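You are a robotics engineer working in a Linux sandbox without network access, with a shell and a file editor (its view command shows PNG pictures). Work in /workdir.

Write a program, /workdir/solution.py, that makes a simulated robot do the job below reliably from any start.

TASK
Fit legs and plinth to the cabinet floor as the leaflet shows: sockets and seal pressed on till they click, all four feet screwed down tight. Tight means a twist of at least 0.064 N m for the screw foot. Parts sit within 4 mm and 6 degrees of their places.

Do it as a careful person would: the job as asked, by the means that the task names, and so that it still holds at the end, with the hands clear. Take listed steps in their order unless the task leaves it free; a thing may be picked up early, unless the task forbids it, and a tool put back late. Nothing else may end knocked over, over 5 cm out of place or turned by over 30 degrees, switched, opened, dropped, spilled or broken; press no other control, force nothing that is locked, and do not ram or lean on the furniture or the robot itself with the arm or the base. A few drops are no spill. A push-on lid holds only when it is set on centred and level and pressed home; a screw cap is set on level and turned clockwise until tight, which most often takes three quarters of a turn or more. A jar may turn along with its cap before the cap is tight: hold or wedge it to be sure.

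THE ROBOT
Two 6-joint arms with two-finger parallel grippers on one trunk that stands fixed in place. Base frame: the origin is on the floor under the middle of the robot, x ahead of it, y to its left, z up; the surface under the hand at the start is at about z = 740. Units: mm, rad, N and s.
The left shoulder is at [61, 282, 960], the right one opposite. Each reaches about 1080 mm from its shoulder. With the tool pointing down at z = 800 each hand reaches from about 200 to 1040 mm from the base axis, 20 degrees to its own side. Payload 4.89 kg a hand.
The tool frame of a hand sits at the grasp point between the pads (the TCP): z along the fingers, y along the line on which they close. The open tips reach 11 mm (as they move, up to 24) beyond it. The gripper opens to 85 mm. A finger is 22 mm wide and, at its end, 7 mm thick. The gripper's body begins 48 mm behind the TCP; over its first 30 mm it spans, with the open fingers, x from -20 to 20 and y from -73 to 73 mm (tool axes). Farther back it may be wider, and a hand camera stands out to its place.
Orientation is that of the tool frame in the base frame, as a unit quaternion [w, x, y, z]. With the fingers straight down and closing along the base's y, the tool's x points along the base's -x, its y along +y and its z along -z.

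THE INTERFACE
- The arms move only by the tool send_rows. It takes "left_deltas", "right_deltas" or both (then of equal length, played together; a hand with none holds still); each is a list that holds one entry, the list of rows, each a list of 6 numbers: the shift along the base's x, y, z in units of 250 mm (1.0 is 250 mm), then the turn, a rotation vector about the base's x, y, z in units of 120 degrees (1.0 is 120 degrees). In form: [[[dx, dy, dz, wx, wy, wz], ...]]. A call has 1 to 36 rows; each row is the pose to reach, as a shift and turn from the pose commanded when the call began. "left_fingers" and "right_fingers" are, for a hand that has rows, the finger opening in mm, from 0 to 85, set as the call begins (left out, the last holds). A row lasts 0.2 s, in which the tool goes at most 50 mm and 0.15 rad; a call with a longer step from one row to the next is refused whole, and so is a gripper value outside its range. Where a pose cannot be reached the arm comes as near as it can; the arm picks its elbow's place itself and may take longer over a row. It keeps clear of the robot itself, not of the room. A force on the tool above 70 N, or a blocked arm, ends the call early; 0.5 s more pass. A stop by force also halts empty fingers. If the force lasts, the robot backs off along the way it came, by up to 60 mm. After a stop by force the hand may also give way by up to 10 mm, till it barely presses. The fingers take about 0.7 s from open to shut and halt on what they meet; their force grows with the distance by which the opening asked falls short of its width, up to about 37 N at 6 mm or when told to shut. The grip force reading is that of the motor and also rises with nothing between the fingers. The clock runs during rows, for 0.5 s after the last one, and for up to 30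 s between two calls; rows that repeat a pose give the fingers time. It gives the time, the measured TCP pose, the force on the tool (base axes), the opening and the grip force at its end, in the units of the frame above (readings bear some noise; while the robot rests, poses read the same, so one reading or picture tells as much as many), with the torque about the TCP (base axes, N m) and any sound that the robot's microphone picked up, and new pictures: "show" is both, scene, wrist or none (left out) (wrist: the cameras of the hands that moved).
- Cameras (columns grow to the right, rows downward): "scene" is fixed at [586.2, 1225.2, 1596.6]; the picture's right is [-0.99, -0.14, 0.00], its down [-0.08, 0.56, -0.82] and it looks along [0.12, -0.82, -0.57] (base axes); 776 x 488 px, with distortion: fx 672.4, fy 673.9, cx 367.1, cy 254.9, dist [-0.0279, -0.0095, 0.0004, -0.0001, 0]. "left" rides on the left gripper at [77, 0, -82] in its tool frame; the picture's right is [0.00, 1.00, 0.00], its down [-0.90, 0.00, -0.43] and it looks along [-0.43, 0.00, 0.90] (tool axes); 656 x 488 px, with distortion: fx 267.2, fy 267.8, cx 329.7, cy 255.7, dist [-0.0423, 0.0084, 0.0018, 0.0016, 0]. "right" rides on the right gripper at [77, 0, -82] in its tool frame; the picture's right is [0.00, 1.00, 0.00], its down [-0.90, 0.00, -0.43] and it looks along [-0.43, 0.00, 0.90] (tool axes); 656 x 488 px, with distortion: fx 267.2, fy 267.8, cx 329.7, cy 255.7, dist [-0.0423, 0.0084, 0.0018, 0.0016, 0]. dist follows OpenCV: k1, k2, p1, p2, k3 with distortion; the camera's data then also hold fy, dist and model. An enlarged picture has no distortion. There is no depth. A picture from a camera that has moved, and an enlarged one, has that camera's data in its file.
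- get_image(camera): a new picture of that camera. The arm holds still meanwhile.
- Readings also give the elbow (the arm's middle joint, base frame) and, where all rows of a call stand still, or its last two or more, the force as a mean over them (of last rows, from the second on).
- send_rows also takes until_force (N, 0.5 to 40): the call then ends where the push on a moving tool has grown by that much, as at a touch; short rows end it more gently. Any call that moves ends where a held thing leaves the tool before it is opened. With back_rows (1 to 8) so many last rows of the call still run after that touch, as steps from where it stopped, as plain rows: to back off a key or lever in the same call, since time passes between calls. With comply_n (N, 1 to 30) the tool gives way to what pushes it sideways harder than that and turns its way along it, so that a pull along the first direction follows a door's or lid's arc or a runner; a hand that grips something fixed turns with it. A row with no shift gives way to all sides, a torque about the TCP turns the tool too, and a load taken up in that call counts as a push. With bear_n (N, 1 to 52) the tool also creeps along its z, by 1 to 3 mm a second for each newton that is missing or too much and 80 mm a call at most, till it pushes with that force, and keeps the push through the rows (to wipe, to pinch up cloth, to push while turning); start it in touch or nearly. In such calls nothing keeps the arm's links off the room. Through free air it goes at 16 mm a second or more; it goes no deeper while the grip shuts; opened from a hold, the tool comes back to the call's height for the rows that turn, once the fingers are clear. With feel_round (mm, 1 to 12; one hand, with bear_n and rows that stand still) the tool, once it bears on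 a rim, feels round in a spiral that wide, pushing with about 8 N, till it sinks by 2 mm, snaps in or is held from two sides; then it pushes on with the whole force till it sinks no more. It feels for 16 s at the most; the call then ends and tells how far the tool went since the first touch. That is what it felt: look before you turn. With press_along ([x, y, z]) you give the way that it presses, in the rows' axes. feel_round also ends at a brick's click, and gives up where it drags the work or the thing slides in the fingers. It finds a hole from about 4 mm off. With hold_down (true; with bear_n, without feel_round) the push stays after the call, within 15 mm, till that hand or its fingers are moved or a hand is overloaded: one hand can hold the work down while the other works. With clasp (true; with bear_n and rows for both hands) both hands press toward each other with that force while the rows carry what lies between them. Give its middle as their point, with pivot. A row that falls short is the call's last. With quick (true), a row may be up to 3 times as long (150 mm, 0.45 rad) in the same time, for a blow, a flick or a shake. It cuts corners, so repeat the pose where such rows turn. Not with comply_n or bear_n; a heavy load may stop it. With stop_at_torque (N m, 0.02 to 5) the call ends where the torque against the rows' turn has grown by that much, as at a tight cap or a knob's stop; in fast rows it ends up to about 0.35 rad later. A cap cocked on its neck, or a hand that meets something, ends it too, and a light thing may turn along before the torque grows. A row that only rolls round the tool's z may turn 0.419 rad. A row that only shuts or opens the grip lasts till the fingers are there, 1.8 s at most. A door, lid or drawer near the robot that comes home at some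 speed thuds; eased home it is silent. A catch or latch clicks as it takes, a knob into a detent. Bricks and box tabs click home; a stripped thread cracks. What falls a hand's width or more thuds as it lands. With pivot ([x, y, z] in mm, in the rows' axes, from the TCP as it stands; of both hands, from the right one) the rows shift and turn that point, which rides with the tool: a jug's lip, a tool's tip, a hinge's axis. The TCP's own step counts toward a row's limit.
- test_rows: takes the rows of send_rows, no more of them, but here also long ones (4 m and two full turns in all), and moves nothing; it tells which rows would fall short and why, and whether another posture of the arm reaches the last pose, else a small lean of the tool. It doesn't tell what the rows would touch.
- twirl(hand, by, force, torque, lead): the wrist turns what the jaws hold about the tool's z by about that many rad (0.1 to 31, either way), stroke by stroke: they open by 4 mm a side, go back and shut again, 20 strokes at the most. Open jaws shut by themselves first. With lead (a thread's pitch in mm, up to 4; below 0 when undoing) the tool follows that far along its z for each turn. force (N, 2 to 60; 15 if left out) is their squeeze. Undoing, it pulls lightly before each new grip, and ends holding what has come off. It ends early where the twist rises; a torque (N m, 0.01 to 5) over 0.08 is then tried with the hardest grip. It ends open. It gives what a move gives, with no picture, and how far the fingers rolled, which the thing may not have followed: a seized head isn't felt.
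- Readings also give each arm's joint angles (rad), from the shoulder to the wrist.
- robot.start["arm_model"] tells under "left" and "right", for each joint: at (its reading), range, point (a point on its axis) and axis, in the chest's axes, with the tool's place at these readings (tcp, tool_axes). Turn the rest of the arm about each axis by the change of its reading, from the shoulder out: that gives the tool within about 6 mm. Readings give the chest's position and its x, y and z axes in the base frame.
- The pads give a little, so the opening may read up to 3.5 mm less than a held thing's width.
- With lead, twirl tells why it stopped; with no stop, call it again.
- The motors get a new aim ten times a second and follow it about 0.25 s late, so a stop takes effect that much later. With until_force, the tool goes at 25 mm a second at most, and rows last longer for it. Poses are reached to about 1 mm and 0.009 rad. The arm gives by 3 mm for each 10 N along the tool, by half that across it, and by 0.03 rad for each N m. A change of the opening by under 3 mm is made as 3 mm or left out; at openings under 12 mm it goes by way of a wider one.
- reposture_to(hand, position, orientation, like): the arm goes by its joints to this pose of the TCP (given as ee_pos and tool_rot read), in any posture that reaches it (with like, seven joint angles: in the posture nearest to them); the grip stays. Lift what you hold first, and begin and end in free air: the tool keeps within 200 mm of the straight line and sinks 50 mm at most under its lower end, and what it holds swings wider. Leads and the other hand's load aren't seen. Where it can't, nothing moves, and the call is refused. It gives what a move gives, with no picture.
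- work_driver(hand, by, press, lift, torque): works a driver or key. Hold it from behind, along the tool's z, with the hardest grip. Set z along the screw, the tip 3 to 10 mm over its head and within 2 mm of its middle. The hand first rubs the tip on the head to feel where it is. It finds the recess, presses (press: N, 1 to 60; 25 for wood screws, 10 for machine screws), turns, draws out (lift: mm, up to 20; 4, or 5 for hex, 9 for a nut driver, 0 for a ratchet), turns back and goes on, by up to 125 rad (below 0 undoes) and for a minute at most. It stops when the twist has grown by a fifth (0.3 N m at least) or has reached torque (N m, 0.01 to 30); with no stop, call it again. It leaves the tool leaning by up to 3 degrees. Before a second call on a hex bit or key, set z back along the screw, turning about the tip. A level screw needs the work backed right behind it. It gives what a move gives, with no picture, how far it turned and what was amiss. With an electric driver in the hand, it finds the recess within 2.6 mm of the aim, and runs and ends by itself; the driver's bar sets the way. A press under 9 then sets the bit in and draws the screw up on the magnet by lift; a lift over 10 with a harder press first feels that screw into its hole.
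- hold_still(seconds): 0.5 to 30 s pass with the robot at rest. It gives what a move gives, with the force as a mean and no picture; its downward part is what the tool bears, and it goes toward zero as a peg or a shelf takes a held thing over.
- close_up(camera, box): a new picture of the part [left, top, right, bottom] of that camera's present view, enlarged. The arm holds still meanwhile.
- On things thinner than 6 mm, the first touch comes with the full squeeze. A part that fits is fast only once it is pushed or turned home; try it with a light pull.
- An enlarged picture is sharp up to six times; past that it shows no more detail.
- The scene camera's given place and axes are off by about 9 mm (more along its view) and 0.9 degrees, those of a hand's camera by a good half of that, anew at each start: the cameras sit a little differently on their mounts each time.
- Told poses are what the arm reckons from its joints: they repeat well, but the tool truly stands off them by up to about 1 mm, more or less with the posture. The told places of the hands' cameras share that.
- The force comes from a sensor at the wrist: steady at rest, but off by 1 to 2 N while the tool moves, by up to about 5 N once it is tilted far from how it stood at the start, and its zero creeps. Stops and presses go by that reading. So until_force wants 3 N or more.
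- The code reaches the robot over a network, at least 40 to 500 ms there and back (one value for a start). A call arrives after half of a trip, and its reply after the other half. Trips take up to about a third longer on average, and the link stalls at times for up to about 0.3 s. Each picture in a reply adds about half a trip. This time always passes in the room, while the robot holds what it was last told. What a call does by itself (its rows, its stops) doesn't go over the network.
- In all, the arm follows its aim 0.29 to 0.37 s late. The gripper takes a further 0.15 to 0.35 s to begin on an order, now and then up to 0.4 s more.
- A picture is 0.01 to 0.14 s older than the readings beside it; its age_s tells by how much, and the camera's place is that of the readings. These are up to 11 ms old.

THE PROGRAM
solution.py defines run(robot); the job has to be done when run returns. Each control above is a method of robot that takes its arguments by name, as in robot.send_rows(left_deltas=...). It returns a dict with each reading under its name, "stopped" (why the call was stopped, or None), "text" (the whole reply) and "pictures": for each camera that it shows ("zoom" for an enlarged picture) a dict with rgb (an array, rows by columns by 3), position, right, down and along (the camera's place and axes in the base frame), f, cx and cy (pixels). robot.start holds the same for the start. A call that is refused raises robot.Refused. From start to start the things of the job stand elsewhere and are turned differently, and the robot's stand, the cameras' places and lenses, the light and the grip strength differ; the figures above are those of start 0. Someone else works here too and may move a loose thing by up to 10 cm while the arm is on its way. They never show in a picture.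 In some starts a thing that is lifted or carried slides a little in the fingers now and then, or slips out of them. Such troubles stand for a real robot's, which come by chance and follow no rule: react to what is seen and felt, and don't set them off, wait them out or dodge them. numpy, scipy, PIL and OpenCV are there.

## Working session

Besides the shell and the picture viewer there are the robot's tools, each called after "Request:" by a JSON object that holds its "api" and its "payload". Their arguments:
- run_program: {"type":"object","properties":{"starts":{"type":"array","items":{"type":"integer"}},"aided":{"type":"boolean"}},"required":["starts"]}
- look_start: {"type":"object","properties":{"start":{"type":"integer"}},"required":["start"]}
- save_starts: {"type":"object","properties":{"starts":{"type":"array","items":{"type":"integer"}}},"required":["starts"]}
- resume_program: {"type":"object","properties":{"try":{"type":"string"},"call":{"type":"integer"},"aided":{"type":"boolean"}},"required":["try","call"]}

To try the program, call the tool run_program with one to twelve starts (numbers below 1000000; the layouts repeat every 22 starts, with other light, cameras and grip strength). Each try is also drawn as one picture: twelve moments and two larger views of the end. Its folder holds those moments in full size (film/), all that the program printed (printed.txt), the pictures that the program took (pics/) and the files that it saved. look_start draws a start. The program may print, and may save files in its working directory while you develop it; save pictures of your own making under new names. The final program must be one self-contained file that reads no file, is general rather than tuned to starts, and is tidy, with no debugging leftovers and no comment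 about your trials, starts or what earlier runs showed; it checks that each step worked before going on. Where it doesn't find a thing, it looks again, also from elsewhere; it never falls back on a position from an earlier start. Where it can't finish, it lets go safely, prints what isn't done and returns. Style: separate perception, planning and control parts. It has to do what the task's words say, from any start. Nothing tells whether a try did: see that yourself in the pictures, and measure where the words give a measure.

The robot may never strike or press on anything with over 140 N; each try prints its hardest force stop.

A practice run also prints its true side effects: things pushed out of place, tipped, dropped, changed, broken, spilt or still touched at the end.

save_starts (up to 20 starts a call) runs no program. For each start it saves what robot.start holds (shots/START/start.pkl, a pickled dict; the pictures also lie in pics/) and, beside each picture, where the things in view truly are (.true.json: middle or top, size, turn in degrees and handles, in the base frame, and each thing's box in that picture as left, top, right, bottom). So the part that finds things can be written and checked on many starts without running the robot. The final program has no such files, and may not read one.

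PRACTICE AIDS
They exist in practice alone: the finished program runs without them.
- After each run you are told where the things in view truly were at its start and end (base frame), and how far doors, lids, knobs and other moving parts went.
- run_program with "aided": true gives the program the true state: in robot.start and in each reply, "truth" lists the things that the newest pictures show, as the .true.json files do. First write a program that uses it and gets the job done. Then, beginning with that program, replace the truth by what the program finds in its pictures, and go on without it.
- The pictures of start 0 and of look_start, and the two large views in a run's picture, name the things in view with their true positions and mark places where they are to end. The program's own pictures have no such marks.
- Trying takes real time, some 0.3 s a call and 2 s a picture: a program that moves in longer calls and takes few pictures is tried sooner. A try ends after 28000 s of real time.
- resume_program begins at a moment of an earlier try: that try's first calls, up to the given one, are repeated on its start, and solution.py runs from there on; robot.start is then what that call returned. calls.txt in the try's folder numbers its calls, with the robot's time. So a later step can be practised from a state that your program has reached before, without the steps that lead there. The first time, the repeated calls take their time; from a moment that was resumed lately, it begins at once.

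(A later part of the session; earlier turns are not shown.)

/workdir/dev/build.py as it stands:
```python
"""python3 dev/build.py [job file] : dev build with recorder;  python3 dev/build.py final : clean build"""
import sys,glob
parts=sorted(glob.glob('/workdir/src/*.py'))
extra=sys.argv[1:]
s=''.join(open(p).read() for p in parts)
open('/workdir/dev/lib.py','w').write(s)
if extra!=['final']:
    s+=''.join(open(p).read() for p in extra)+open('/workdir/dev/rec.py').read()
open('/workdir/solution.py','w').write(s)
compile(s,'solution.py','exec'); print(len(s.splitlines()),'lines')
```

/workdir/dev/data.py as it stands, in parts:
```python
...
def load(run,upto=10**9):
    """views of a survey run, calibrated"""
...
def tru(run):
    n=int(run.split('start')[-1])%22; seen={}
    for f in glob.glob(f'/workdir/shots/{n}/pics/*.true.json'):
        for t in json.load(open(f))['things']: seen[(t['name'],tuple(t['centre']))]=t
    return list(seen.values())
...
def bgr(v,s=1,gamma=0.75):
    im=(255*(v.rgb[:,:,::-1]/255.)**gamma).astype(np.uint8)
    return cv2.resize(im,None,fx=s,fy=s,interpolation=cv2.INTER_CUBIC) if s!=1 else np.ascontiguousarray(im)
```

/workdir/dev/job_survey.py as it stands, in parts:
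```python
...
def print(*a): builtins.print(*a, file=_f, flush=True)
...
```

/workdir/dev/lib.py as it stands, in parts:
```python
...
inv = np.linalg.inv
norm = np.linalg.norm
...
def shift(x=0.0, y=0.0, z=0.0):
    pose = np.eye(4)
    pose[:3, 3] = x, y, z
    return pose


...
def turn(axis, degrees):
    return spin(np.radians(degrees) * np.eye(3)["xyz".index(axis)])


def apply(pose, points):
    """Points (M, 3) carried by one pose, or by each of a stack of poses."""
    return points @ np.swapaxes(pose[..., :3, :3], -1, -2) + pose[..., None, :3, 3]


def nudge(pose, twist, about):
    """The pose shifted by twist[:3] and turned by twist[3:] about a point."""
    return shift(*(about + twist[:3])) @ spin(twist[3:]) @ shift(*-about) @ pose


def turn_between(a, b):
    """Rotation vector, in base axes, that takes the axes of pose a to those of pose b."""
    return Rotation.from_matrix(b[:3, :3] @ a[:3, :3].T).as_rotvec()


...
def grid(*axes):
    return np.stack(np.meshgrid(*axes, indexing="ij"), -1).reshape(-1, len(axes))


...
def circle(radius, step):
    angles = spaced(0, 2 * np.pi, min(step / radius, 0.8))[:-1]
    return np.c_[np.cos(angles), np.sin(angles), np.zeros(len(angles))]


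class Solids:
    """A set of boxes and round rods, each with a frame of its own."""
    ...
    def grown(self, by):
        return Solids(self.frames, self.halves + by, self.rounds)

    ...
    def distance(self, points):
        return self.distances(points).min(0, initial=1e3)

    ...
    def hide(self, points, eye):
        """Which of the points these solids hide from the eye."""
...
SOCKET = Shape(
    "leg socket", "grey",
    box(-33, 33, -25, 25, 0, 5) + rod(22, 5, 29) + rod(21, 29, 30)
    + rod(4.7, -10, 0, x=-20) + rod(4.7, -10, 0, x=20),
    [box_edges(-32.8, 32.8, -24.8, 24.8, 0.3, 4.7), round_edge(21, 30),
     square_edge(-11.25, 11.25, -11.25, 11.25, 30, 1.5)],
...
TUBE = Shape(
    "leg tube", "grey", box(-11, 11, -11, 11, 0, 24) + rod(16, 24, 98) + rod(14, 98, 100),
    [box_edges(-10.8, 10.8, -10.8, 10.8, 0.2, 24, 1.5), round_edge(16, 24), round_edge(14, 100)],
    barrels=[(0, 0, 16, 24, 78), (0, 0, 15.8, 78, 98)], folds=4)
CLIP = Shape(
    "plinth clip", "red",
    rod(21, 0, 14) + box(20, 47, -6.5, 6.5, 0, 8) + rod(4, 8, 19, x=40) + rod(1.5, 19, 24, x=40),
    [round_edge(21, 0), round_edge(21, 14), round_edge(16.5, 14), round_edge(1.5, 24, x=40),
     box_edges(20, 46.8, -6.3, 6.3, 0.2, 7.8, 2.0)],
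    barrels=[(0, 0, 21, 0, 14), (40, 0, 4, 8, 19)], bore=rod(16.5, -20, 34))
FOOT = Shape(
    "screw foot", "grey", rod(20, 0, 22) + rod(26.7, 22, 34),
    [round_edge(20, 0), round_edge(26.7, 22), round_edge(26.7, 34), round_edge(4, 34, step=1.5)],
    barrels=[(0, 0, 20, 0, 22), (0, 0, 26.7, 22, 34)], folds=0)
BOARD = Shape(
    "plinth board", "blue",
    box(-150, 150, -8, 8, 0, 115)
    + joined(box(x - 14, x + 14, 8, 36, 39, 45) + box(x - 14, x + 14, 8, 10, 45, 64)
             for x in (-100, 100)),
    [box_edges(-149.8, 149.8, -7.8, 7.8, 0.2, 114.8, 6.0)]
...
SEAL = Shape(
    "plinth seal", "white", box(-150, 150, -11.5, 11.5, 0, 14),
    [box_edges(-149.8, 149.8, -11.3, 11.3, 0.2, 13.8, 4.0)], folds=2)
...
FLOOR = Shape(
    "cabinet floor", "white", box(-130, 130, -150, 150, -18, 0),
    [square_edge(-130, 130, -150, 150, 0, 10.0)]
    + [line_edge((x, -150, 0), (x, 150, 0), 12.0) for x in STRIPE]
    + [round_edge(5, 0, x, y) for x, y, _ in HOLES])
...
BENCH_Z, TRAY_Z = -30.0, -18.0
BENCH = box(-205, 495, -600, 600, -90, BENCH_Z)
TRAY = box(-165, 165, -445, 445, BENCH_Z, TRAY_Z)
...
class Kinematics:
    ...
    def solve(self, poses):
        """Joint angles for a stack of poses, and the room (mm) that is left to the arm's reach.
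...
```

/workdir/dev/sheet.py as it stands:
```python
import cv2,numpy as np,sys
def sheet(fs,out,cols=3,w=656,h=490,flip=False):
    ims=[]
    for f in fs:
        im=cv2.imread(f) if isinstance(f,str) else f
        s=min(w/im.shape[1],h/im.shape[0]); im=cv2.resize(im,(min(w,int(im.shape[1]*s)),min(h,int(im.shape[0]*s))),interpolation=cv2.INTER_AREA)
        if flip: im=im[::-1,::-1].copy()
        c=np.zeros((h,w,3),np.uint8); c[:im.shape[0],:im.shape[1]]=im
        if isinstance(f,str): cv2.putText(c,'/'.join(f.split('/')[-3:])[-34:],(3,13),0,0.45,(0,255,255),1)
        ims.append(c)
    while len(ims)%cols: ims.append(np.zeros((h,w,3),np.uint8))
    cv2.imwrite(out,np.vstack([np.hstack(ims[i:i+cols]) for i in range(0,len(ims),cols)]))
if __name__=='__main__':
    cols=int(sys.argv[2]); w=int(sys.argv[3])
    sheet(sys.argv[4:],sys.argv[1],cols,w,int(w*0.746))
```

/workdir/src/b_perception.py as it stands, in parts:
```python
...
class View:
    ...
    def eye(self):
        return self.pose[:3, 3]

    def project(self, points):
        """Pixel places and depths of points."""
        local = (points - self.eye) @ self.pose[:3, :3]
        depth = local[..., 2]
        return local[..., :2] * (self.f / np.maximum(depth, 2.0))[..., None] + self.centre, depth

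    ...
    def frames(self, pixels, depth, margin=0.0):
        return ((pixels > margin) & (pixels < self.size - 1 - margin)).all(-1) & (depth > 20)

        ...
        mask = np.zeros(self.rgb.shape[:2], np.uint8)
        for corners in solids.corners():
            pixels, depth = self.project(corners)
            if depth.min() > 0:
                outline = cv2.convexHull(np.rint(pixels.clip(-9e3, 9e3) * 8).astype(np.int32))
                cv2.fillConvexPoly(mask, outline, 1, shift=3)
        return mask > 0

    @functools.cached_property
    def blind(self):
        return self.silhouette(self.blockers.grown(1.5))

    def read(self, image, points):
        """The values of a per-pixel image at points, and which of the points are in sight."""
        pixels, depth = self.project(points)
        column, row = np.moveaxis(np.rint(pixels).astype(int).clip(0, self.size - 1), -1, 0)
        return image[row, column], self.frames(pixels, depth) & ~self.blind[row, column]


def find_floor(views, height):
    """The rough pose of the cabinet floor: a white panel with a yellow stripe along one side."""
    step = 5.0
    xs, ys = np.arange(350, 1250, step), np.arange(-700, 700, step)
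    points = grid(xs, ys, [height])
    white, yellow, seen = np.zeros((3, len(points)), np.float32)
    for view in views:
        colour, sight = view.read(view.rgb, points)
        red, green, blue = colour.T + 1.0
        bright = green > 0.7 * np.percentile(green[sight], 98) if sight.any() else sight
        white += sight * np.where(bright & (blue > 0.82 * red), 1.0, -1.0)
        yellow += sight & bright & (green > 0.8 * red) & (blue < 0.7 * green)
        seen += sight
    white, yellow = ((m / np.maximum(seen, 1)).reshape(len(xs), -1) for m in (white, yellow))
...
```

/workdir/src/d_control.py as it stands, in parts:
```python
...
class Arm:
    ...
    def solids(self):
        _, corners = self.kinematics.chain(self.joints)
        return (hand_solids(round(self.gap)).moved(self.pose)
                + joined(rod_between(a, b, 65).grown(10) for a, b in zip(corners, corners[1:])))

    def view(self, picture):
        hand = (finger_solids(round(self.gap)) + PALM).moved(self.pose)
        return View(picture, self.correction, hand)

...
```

```bash
cd /workdir && python3 - <<'E'
p='src/b_perception.py'
s=open(p).read()
s=s.replace('''    def read(self, image, points):''','''    @functools.cached_property
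    def slopes(self):
        """The structure tensor of the picture, with colour counting more than brightness."""
        root = np.sqrt(self.rgb.astype(np.float32) + 4)
        mixed = cv2.GaussianBlur(2 * root - 1.2 * root.mean(2, keepdims=True), (0, 0), 0.7)
        dx, dy = (cv2.Scharr(mixed, -1, *order, scale=1 / 32) for order in ((1, 0), (0, 1)))
        return np.dstack([(dx * dx - dy * dy).mean(2), 2 * (dx * dy).mean(2)])

    def edges_across(self, pixels, normals, reach):
        """Offsets (px) and strengths (0 to 1) of the best edges along each normal."""
        offsets = np.arange(-reach - 1, reach + 2)
        places = (pixels[:, None] + offsets[:, None] * normals[:, None]).astype(np.float32)
        tensor = cv2.remap(self.slopes, places, None, cv2.INTER_LINEAR)
        nx, ny = normals.T[..., None]
        slope = np.sqrt(np.maximum(tensor[..., 0] * (nx * nx - ny * ny)
                                   + tensor[..., 1] * 2 * nx * ny, 0))
        before, here, after = slope[:, :-2], slope[:, 1:-1], slope[:, 2:]
        peaks = np.where((here > before) & (here >= after), here, 0)
        fine = offsets[1:-1] + (before - after) / np.minimum(2 * (before + after - 2 * here), -1e-6)
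        best = np.argsort(-peaks / (1 + np.abs(offsets[1:-1]) / reach), axis=1)[:, :4]
        fine, peaks = (np.take_along_axis(values, best, 1) for values in (fine, peaks))
        return np.where(peaks > 0, fine, 0), peaks ** 2 / (peaks ** 2 + 0.2 ** 2)

    def read(self, image, points):''')
s+='''

@dataclass
class Fit:
    """A pose found in pictures; quality is the share of the expected edges that show there."""
    pose: np.ndarray
    quality: float
    samples: int


def edge_evidence(shape, pose, view, others, reach):
    """For each edge sample in sight: its pixel shift per twist, and the edges found near it."""
    outline = shape.outline(apply(inv(pose), view.eye[None])[0])
    points, ways = apply(pose, outline[:, :3]), outline[:, 3:] @ pose[:3, :3].T
    pixels, depth = view.project(points)
    keep = view.frames(pixels, depth, 4)
    if keep.any():
        hiders = shape.solids.grown(-0.7).moved(pose) + view.blockers + others
        keep[keep] = ~hiders.hide(points[keep], view.eye)
    across = np.cross(points - view.eye, ways)
    keep &= norm(across, axis=1) > 0.25 * norm(points - view.eye, axis=1)
    if not keep.any():
        return None
    points, pixels, depth, across = points[keep], pixels[keep], depth[keep], across[keep]
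    normals = (across @ view.pose[:3, :3])[:, :2]
    length = norm(normals, axis=1, keepdims=True)
    gain = across / length * (view.f / depth[:, None])
    jacobian = np.c_[gain, np.cross(points - apply(pose, shape.middle[None]), gain)]
    span = max(3, int(reach * view.f / depth.mean() + 1))
    return jacobian, *view.edges_across(pixels, normals / length, span)


def fit_edges(shape, guess, views, others=Solids(), reaches=(5, 3, 1.5), slack=(10, 0.3)):
    """Draw a shape's edges onto those of the pictures.

    The reaches (mm) are how far each round searches. The slack is how far the guess may be off,
    in mm and rad, as one pair or for each of the six freedoms in the base axes.
    """
    stiffness = np.diag(1 / np.repeat(slack, 6 // len(slack)) ** 2)
    pose, moved = guess, np.zeros(6)
    for reach in reaches:
        found = [edge_evidence(shape, pose, view, others, reach) for view in views]
        found = [evidence for evidence in found if evidence]
        if not found:
            return Fit(guess, 0.0, 0)
        jacobian, offsets, strengths = map(np.concatenate, zip(*found))
        scale = norm(jacobian[:, :3], axis=1, keepdims=True)
        twist = np.zeros(6)
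        for share in (0.6, 0.5, 0.4, 0.3, 0.25, 0.2, 0.2, 0.2):
            spread = np.maximum(share * reach * scale, 0.6)
            errors = offsets - (jacobian @ twist)[:, None]
            belief = strengths * np.exp(-0.5 * (errors / spread) ** 2)
            weights = belief / (belief.sum(1, keepdims=True) + 0.25) / spread ** 2 / 8
            twist = np.linalg.solve((jacobian.T * weights.sum(1)) @ jacobian + stiffness,
                                    jacobian.T @ (weights * offsets).sum(1) - stiffness @ moved)
        moved += twist
        pose = nudge(pose, twist, apply(pose, shape.middle[None])[0])
    errors = (offsets - (jacobian @ twist)[:, None]) / np.maximum(0.6 * scale, 0.8)
    return Fit(pose, (strengths * np.exp(-0.5 * errors ** 2)).max(1).mean(), len(offsets))
'''
open(p,'w').write(s)
E
python3 dev/build.py dev/job_survey.py
cat >> dev/data.py <<'E'
KIND={'leg socket':SOCKET,'leg tube':TUBE,'plinth clip':CLIP,'screw foot':FOOT,'plinth board':BOARD,'plinth seal':SEAL}
def truth_pose(t):
    sh=KIND[t['name']]
    if t['tilt']>0: return None
    yaw=t['yaw']+(90 if sh is CLIP else 0)+(180 if sh is BOARD else 0)
    return shift(*t['centre'])@turn('z',yaw)@shift(*-sh.middle)
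def crop(view,shape,pose,size=300,col=(0,255,0),extra=()):
    c,d=view.project(apply(pose,shape.middle[None])); r=shape.radius*view.f/d[0]*1.15; s=size/2/r
    M=np.array([[s,0,size/2-s*c[0,0]],[0,s,size/2-s*c[0,1]]])
    im=cv2.warpAffine(bgr(view),M,(size,size),flags=cv2.INTER_CUBIC)
    for sh,ps,cl in [(shape,pose,col)]+list(extra):
        if cl is None: continue
        e=sh.outline(apply(inv(ps),view.eye[None])[0]); P=apply(ps,e[:,:3])
        vis=~(sh.solids.grown(-0.7).moved(ps)+view.blockers).hide(P,view.eye)
        for u in view.project(P[vis])[0]@M[:,:2].T+M[:,2]: cv2.circle(im,tuple(np.rint(u*16).clip(-1e6,1e6).astype(int)),10,cl,-1,cv2.LINE_AA,4)
    return im
E
cat > /tmp/t.py <<'E'
import sys; sys.path.insert(0,'/workdir/dev')
from data import *
rng=np.random.default_rng(0)
ims=[]
for run in sorted(glob.glob('/workdir/runs/013_*'))[:2]:
    views,floor,truth,R=load(run); truth=tru(run)
    for t in truth:
        p=truth_pose(t)
        if p is None: continue
        sh=KIND[t['name']]; c=np.array(t['centre'])
        vs=sorted([v for v in views if not v.zoomed and v.read(v.blind,c[None])[1][0]],key=lambda v:norm(v.eye-c))[:8]
        out=[]
        t0=time.time()
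        for k in range(4):
            g=nudge(p,np.r_[rng.normal(0,2,3),rng.normal(0,0.08 if sh.radius<100 else 0.02,3)]*(k>0),c)
            f=fit_edges(sh,g,vs); out.append(f)
        dt=(time.time()-t0)/4
        print(sh.name,len(vs),'%.2fs'%dt,' | '.join('%s %s q%.2f'%((apply(f.pose,sh.middle[None])[0]-c).round(1),np.degrees(turn_between(p,f.pose)).round(0),f.quality) for f in out[:3]))
        ims.append(crop(vs[1],sh,out[0].pose))
sheet(ims,'/tmp/s.png',7,280,280)
E
python3 /tmp/t.py
```

```text
948 lines
leg tube 8 0.06s [-0.2 -0.5 -1.2] [ 0. -0. -0.] q0.62 | [-0.2 -0.5 -1.2] [ 0. -0. -0.] q0.62 | [-0.2 -0.5 -1.2] [ 0. -0. -0.] q0.62
leg tube 8 0.03s [-0.4 -0.6 -1.4] [ 0. -0.  1.] q0.63 | [-0.4 -0.6 -1.4] [ 0. -0.  1.] q0.63 | [-0.4 -0.6 -1.4] [ 0. -0.  1.] q0.63
plinth clip 8 0.02s [-0.3 -0.2 -0.6] [ 0. -1. -0.] q0.62 | [-0.3 -0.3 -0.6] [ 0. -1. -1.] q0.62 | [-0.3 -0.2 -0.6] [ 0. -1. -1.] q0.62
plinth clip 8 0.05s [-0.  -0.8  0.6] [-0.  1.  0.] q0.69 | [-0.  -0.8  0.6] [-0.  1.  0.] q0.69 | [-0.  -0.8  0.6] [-0.  1.  0.] q0.70
plinth board 8 0.03s [ 0.1 -1.2  1. ] [-0. -0. -0.] q0.74 | [ 0.1 -1.2  1. ] [-0. -0. -0.] q0.74 | [ 0.1 -1.2  1. ] [-0. -0. -0.] q0.74
leg socket 8 0.03s [-0.1 -0.5 -1.6] [-1. -0. -0.] q0.61 | [-0.1 -0.5 -1.6] [-1. -0. -0.] q0.61 | [-0.1 -0.4 -1.6] [-1. -0. -0.] q0.61
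screw foot 8 0.02s [ 0.1 -0.9  0.5] [0. 0. 0.] q0.58 | [ 0.  -0.9  0.5] [ 0.  0. -7.] q0.58 | [ 0.  -1.   0.5] [ 0.  0. -1.] q0.58
screw foot 8 0.02s [ 0.1 -1.2  0.1] [-0.  0.  0.] q0.58 | [ 0.1 -1.2  0.1] [-0.  0. -1.] q0.58 | [ 0.1 -1.2  0.2] [-0.  0.  2.] q0.58
leg socket 8 0.02s [-0.3 -0.5 -1.6] [-1. -0.  0.] q0.56 | [-0.3 -0.5 -1.6] [-1. -0.  0.] q0.56 | [-0.3 -0.5 -1.6] [-1. -0.  0.] q0.56
screw foot 8 0.02s [-0.1 -0.8  0.2] [0. 0. 0.] q0.57 | [-0.1 -0.8  0.3] [ 0.  0. -1.] q0.57 | [-0.1 -0.8  0.2] [0. 0. 7.] q0.57
leg socket 8 0.03s [-0.3 -0.2 -1. ] [-0. -0.  1.] q0.56 | [-0.3 -0.2 -1. ] [-0. -0.  1.] q0.56 | [-0.3 -0.2 -1. ] [-0. -0.  1.] q0.56
screw foot 8 0.02s [-0.1 -1.1  0.3] [-0. -0.  0.] q0.57 | [-0.1 -1.1  0.3] [-0. -0. -0.] q0.57 | [-0.1 -1.1  0.3] [-0. -0. -2.] q0.57
plinth seal 8 0.02s [-0.1 -1.5  0.4] [-2. -0. -0.] q0.71 | [-0.1 -1.5  0.4] [-2. -0. -0.] q0.71 | [-0.1 -1.5  0.4] [-2. -0. -0.] q0.71
leg tube 8 0.06s [ 0.4 -1.2 -0.8] [-0. -0.  1.] q0.73 | [ 0.4 -1.2 -0.8] [-0. -0.  1.] q0.73 | [ 0.4 -1.2 -0.8] [-0. -0.  1.] q0.73
leg tube 8 0.04s [ 0.3 -1.3 -1.5] [ 0.  0. 10.] q0.55 | [ 0.3 -1.3 -1.5] [ 0.  0. 10.] q0.55 | [ 0.4 -1.2 -1.5] [  0.   0. -21.] q0.55
leg tube 8 0.03s [ 0.4 -1.4 -1.1] [-0.  0. -1.] q0.68 | [ 0.4 -1.4 -1.1] [-0.  0. -1.] q0.68 | [ 0.4 -1.4 -1.1] [-0.  0. -1.] q0.68
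plinth clip 8 0.03s [ 0.5 -1.1 -1.1] [ 0.  0. -0.] q0.68 | [ 0.5 -1.1 -1.1] [ 0.  0. -0.] q0.68 | [ 0.5 -1.1 -1.1] [ 0.  0. -0.] q0.68
plinth board 8 0.06s [ 0.7 -0.7  0.2] [-0.  0. -0.] q0.76 | [ 0.7 -0.7  0.2] [-0.  0. -0.] q0.76 | [ 0.7 -0.7  0.2] [-0.  0. -0.] q0.76
leg socket 8 0.04s [ 0.4 -1.4 -1.1] [-1. -0.  0.] q0.66 | [ 0.4 -1.4 -1.1] [-1. -0.  0.] q0.65 | [ 0.4 -1.4 -1.1] [-1. -0.  0.] q0.66
screw foot 8 0.02s [ 0.2 -0.8 -0.6] [ 0.  1. -0.] q0.58 | [ 0.2 -0.8 -0.6] [ 0.  1. -1.] q0.58 | [ 0.2 -0.8 -0.6] [0. 1. 7.] q0.58
leg socket 8 0.02s [ 0.4 -1.1 -1.2] [ 0. -0.  0.] q0.60 | [ 0.4 -1.1 -1.2] [ 0. -0.  0.] q0.60 | [ 0.4 -1.1 -1.3] [ 0. -0.  0.] q0.60
screw foot 8 0.02s [ 0.4 -0.9 -0.3] [-0.  0. -0.] q0.55 | [ 0.4 -0.8 -0.3] [-0.  0. -4.] q0.55 | [ 0.4 -0.8 -0.3] [-0.  0. -3.] q0.55
screw foot 8 0.02s [ 0.2 -0.8 -0.7] [-0.  1. -0.] q0.59 | [ 0.2 -0.8 -0.7] [-0.  1. -8.] q0.59 | [ 0.2 -0.8 -0.7] [-0.  1. -6.] q0.59
leg socket 8 0.03s [ 0.2 -1.3 -1. ] [-0.  0.  0.] q0.64 | [ 0.2 -1.3 -1. ] [-0.  0.  0.] q0.64 | [ 0.2 -1.3 -1. ] [-0.  0.  0.] q0.64
screw foot 8 0.02s [ 0.3 -0.7 -0.6] [ 0.  0. -0.] q0.58 | [ 0.4 -0.8 -0.6] [0. 0. 2.] q0.58 | [ 0.4 -0.7 -0.6] [ 0.  0. -6.] q0.58
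plinth seal 8 0.02s [ 0.3 -1.1 -0.4] [-2.  0. -0.] q0.72 | [ 0.3 -1.1 -0.4] [-2.  0. -0.] q0.72 | [ 0.3 -1.1 -0.4] [-2.  0. -0.] q0.72
```

View /tmp/s.png

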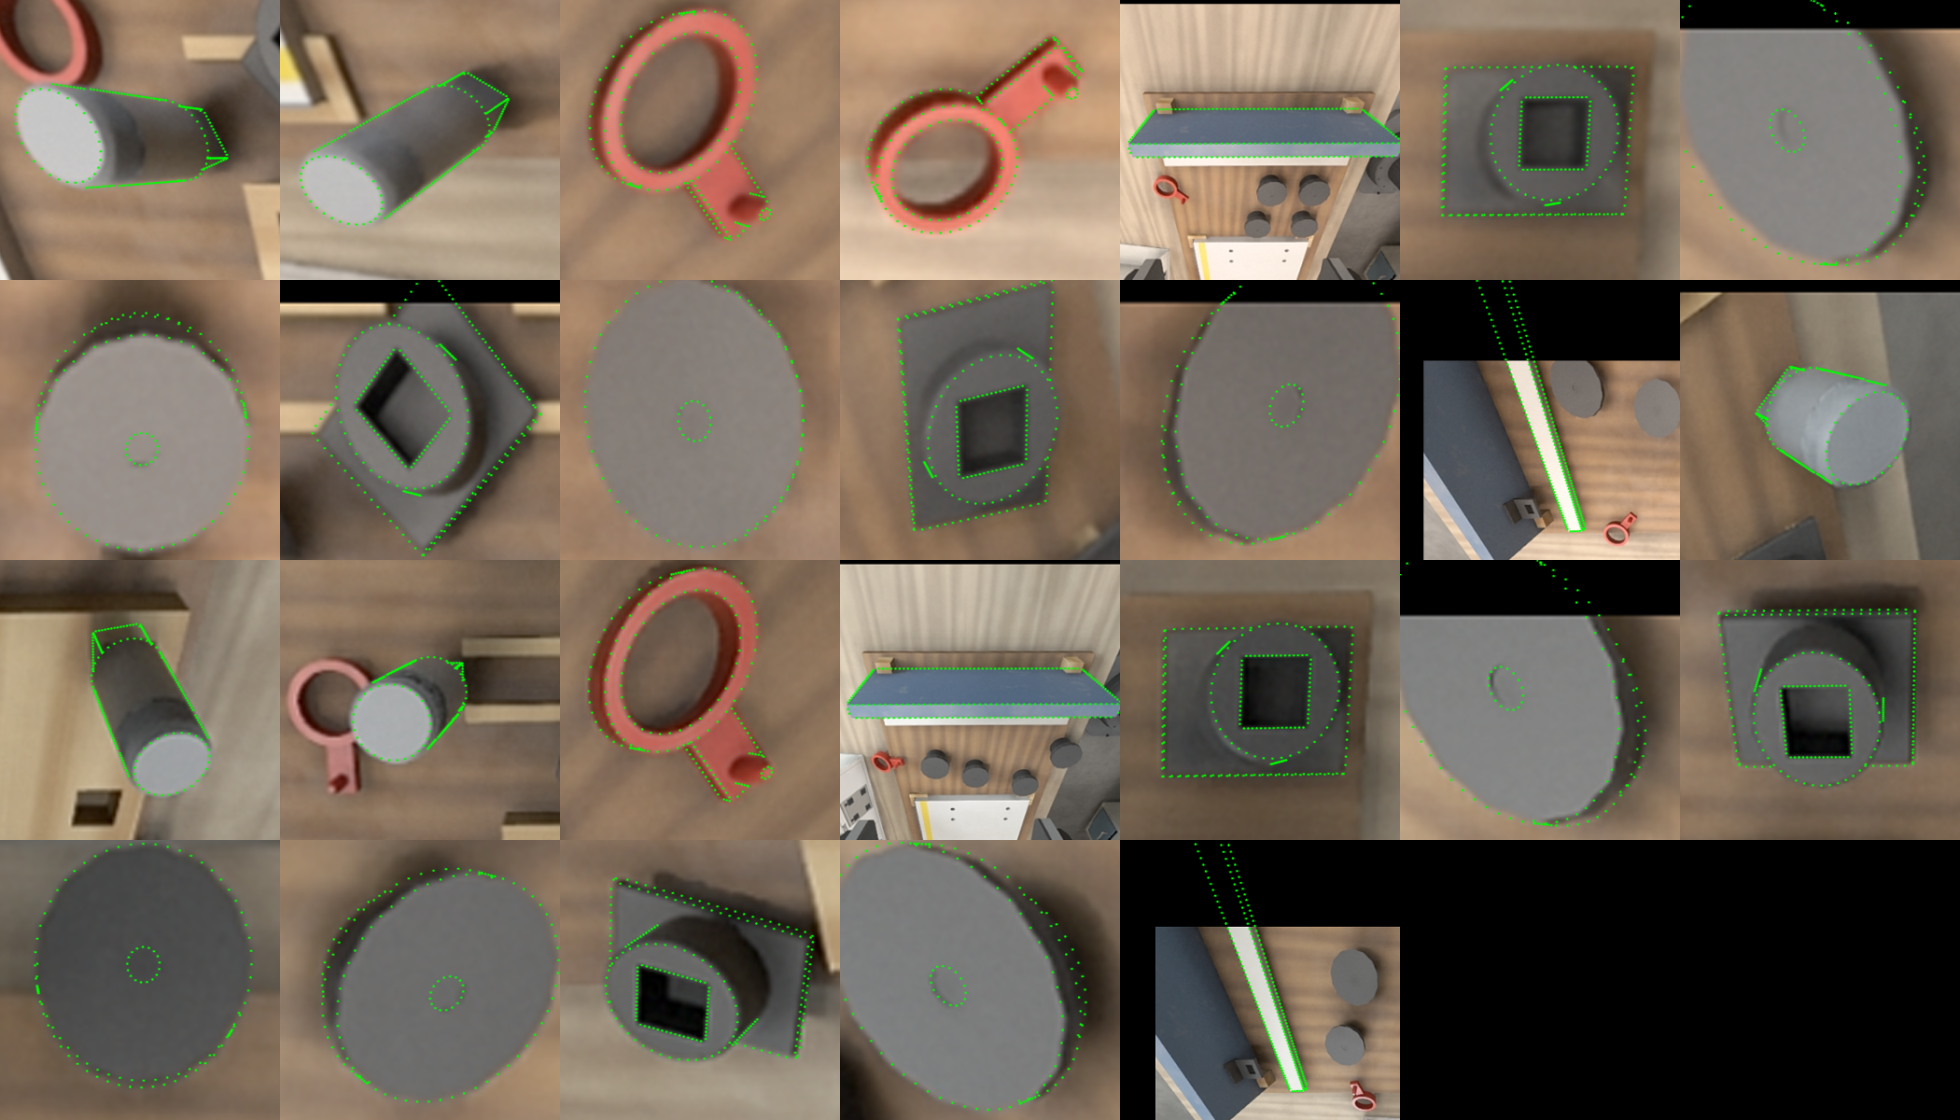

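```bash
cd /workdir && python3 - <<'E'
p='src/b_perception.py'
s=open(p).read()
s+='''

def ramp(values, low, high):
    return np.clip((values - low) / (high - low), 0, 1)


def tray_colour(view, floor):
    """The logarithm of the wooden tray's colour in a picture, or None if too little shows."""
    places = grid(np.arange(-160, 161, 10), np.r_[-440:-170:10, 180:441:10], [TRAY_Z])
    colours, sight = view.read(view.rgb, apply(floor, places))
    colours = np.log(colours[sight] + 6.0)
    if len(colours) < 40:
        return None
    warmth = colours[:, 0] - colours[:, 2]
    return np.median(colours[warmth >= np.percentile(warmth, 25)], axis=0)


def tone_maps(view, tray):
    """For each tone, how surely each pixel shows neither such a thing nor one that may hide it.

    Colours are taken relative to the tray's, which cancels the camera's cast and exposure.
    """
    colour = np.log(cv2.GaussianBlur(view.rgb.astype(np.float32), (0, 0), 0.7) + 6) - tray
    r, g, b = np.moveaxis(colour.astype(np.float32), 2, 0)
    red = ramp(r - 2 * g + b, 0.2, 0.45)
    wood = ramp(r - b, -0.37, -0.25) * (1 - red) * ramp(g, -1.3, -0.9)
    blue = ramp(r - b, -0.52, -0.64)
    white = ramp(g, 0.5, 0.75)
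    return {"grey": np.maximum(wood, white), "red": 1 - red, "white": np.maximum(wood, 1 - white),
            "blue": np.maximum(np.maximum(wood, white), 0.4 * (1 - blue))}


class Hull:
    """The room that things of one tone may fill, carved out of a block by many pictures."""

    STEP = 4.0

    def __init__(self, tone, views, floor, low, high, known):
        self.frame = floor @ shift(*low)
        axes = [np.arange(0, size, self.STEP, np.float32) for size in np.subtract(high, low)]
        points = apply(self.frame, grid(*axes)).astype(np.float32)
        seen, empty = np.zeros((2, len(points)), np.float32)
        left = np.arange(len(points))
        for view in views:
            vote, sight = view.read(view.tones[tone], points[left])
            weight = sight * ramp(norm(points[left] - view.eye, axis=1), 800, 400)
            seen[left] += weight
            empty[left] += weight * vote
            left = left[empty[left] < 1.5 + 0.45 * seen[left]]
        fill = np.zeros(len(points), np.float32)
        fill[left] = ramp((empty[left] + 0.6) / (seen[left] + 1), 0.5, 0.2)
        left = np.flatnonzero(fill)
        for part in np.array_split(left, len(left) // 20000 + 1):
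            fill[part] *= known.distance(points[part]) > 2
        self.fill = fill.reshape([len(axis) for axis in axes])

    def at(self, points):
        cells = apply(inv(self.frame), points) / self.STEP
        return ndimage.map_coordinates(self.fill, np.moveaxis(cells, -1, 0), order=1)
'''
open(p,'w').write(s)
E
python3 dev/build.py dev/job_survey.py
cat >> dev/data.py <<'E'
def toned(views,floor):
    out=[]
    for v in views:
        if v.zoomed: continue
        t=tray_colour(v,floor)
        if t is not None: v.tones=tone_maps(v,t); out.append(v)
    return out
E
cat > /tmp/t.py <<'E'
import sys; sys.path.insert(0,'/workdir/dev')
from data import *
ims=[]
for run in [sorted(glob.glob('/workdir/runs/013_*'))[i] for i in (3,5,6,8,10,11)]:
    views,floor,truth,R=load(run); truth=tru(run)
    t0=time.time(); vs=toned(views,floor); t1=time.time()
    known=(BENCH+TRAY+FLOOR.solids).moved(floor)
    H={k:Hull(k,vs,floor,(-215,-600,-30),(400,600,110),known) for k in('grey','red','blue','white')}
    print(run,len(vs),t1-t0,time.time()-t1)
    g=lambda k,m:np.clip(H[k].fill.sum(2)*m,0,255)
    im=np.dstack([g('grey',14)+g('blue',12)+g('white',30),g('grey',14)+g('white',30),g('grey',14)+g('red',50)]).clip(0,255).astype(np.uint8)
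    side=np.clip(H['grey'].fill[:100].sum(0).T[::-1]*12,0,255).astype(np.uint8)
    ims.append(cv2.resize(np.vstack([im,np.dstack([side]*3)]),None,fx=3,fy=3,interpolation=cv2.INTER_LINEAR))
sheet(ims,'/tmp/s.png',2,900,570)
E
python3 /tmp/t.py
```

```text
1007 lines
/workdir/runs/013_start25 23 0.15097784996032715 9.979198217391968
/workdir/runs/013_start27 23 0.14493799209594727 9.639394760131836
/workdir/runs/013_start28 17 0.08995985984802246 8.161183834075928
/workdir/runs/013_start30 23 0.12031340599060059 10.065715789794922
/workdir/runs/013_start35 23 0.12612175941467285 10.101989984512329
/workdir/runs/013_start36 23 0.12960457801818848 10.81977367401123
```

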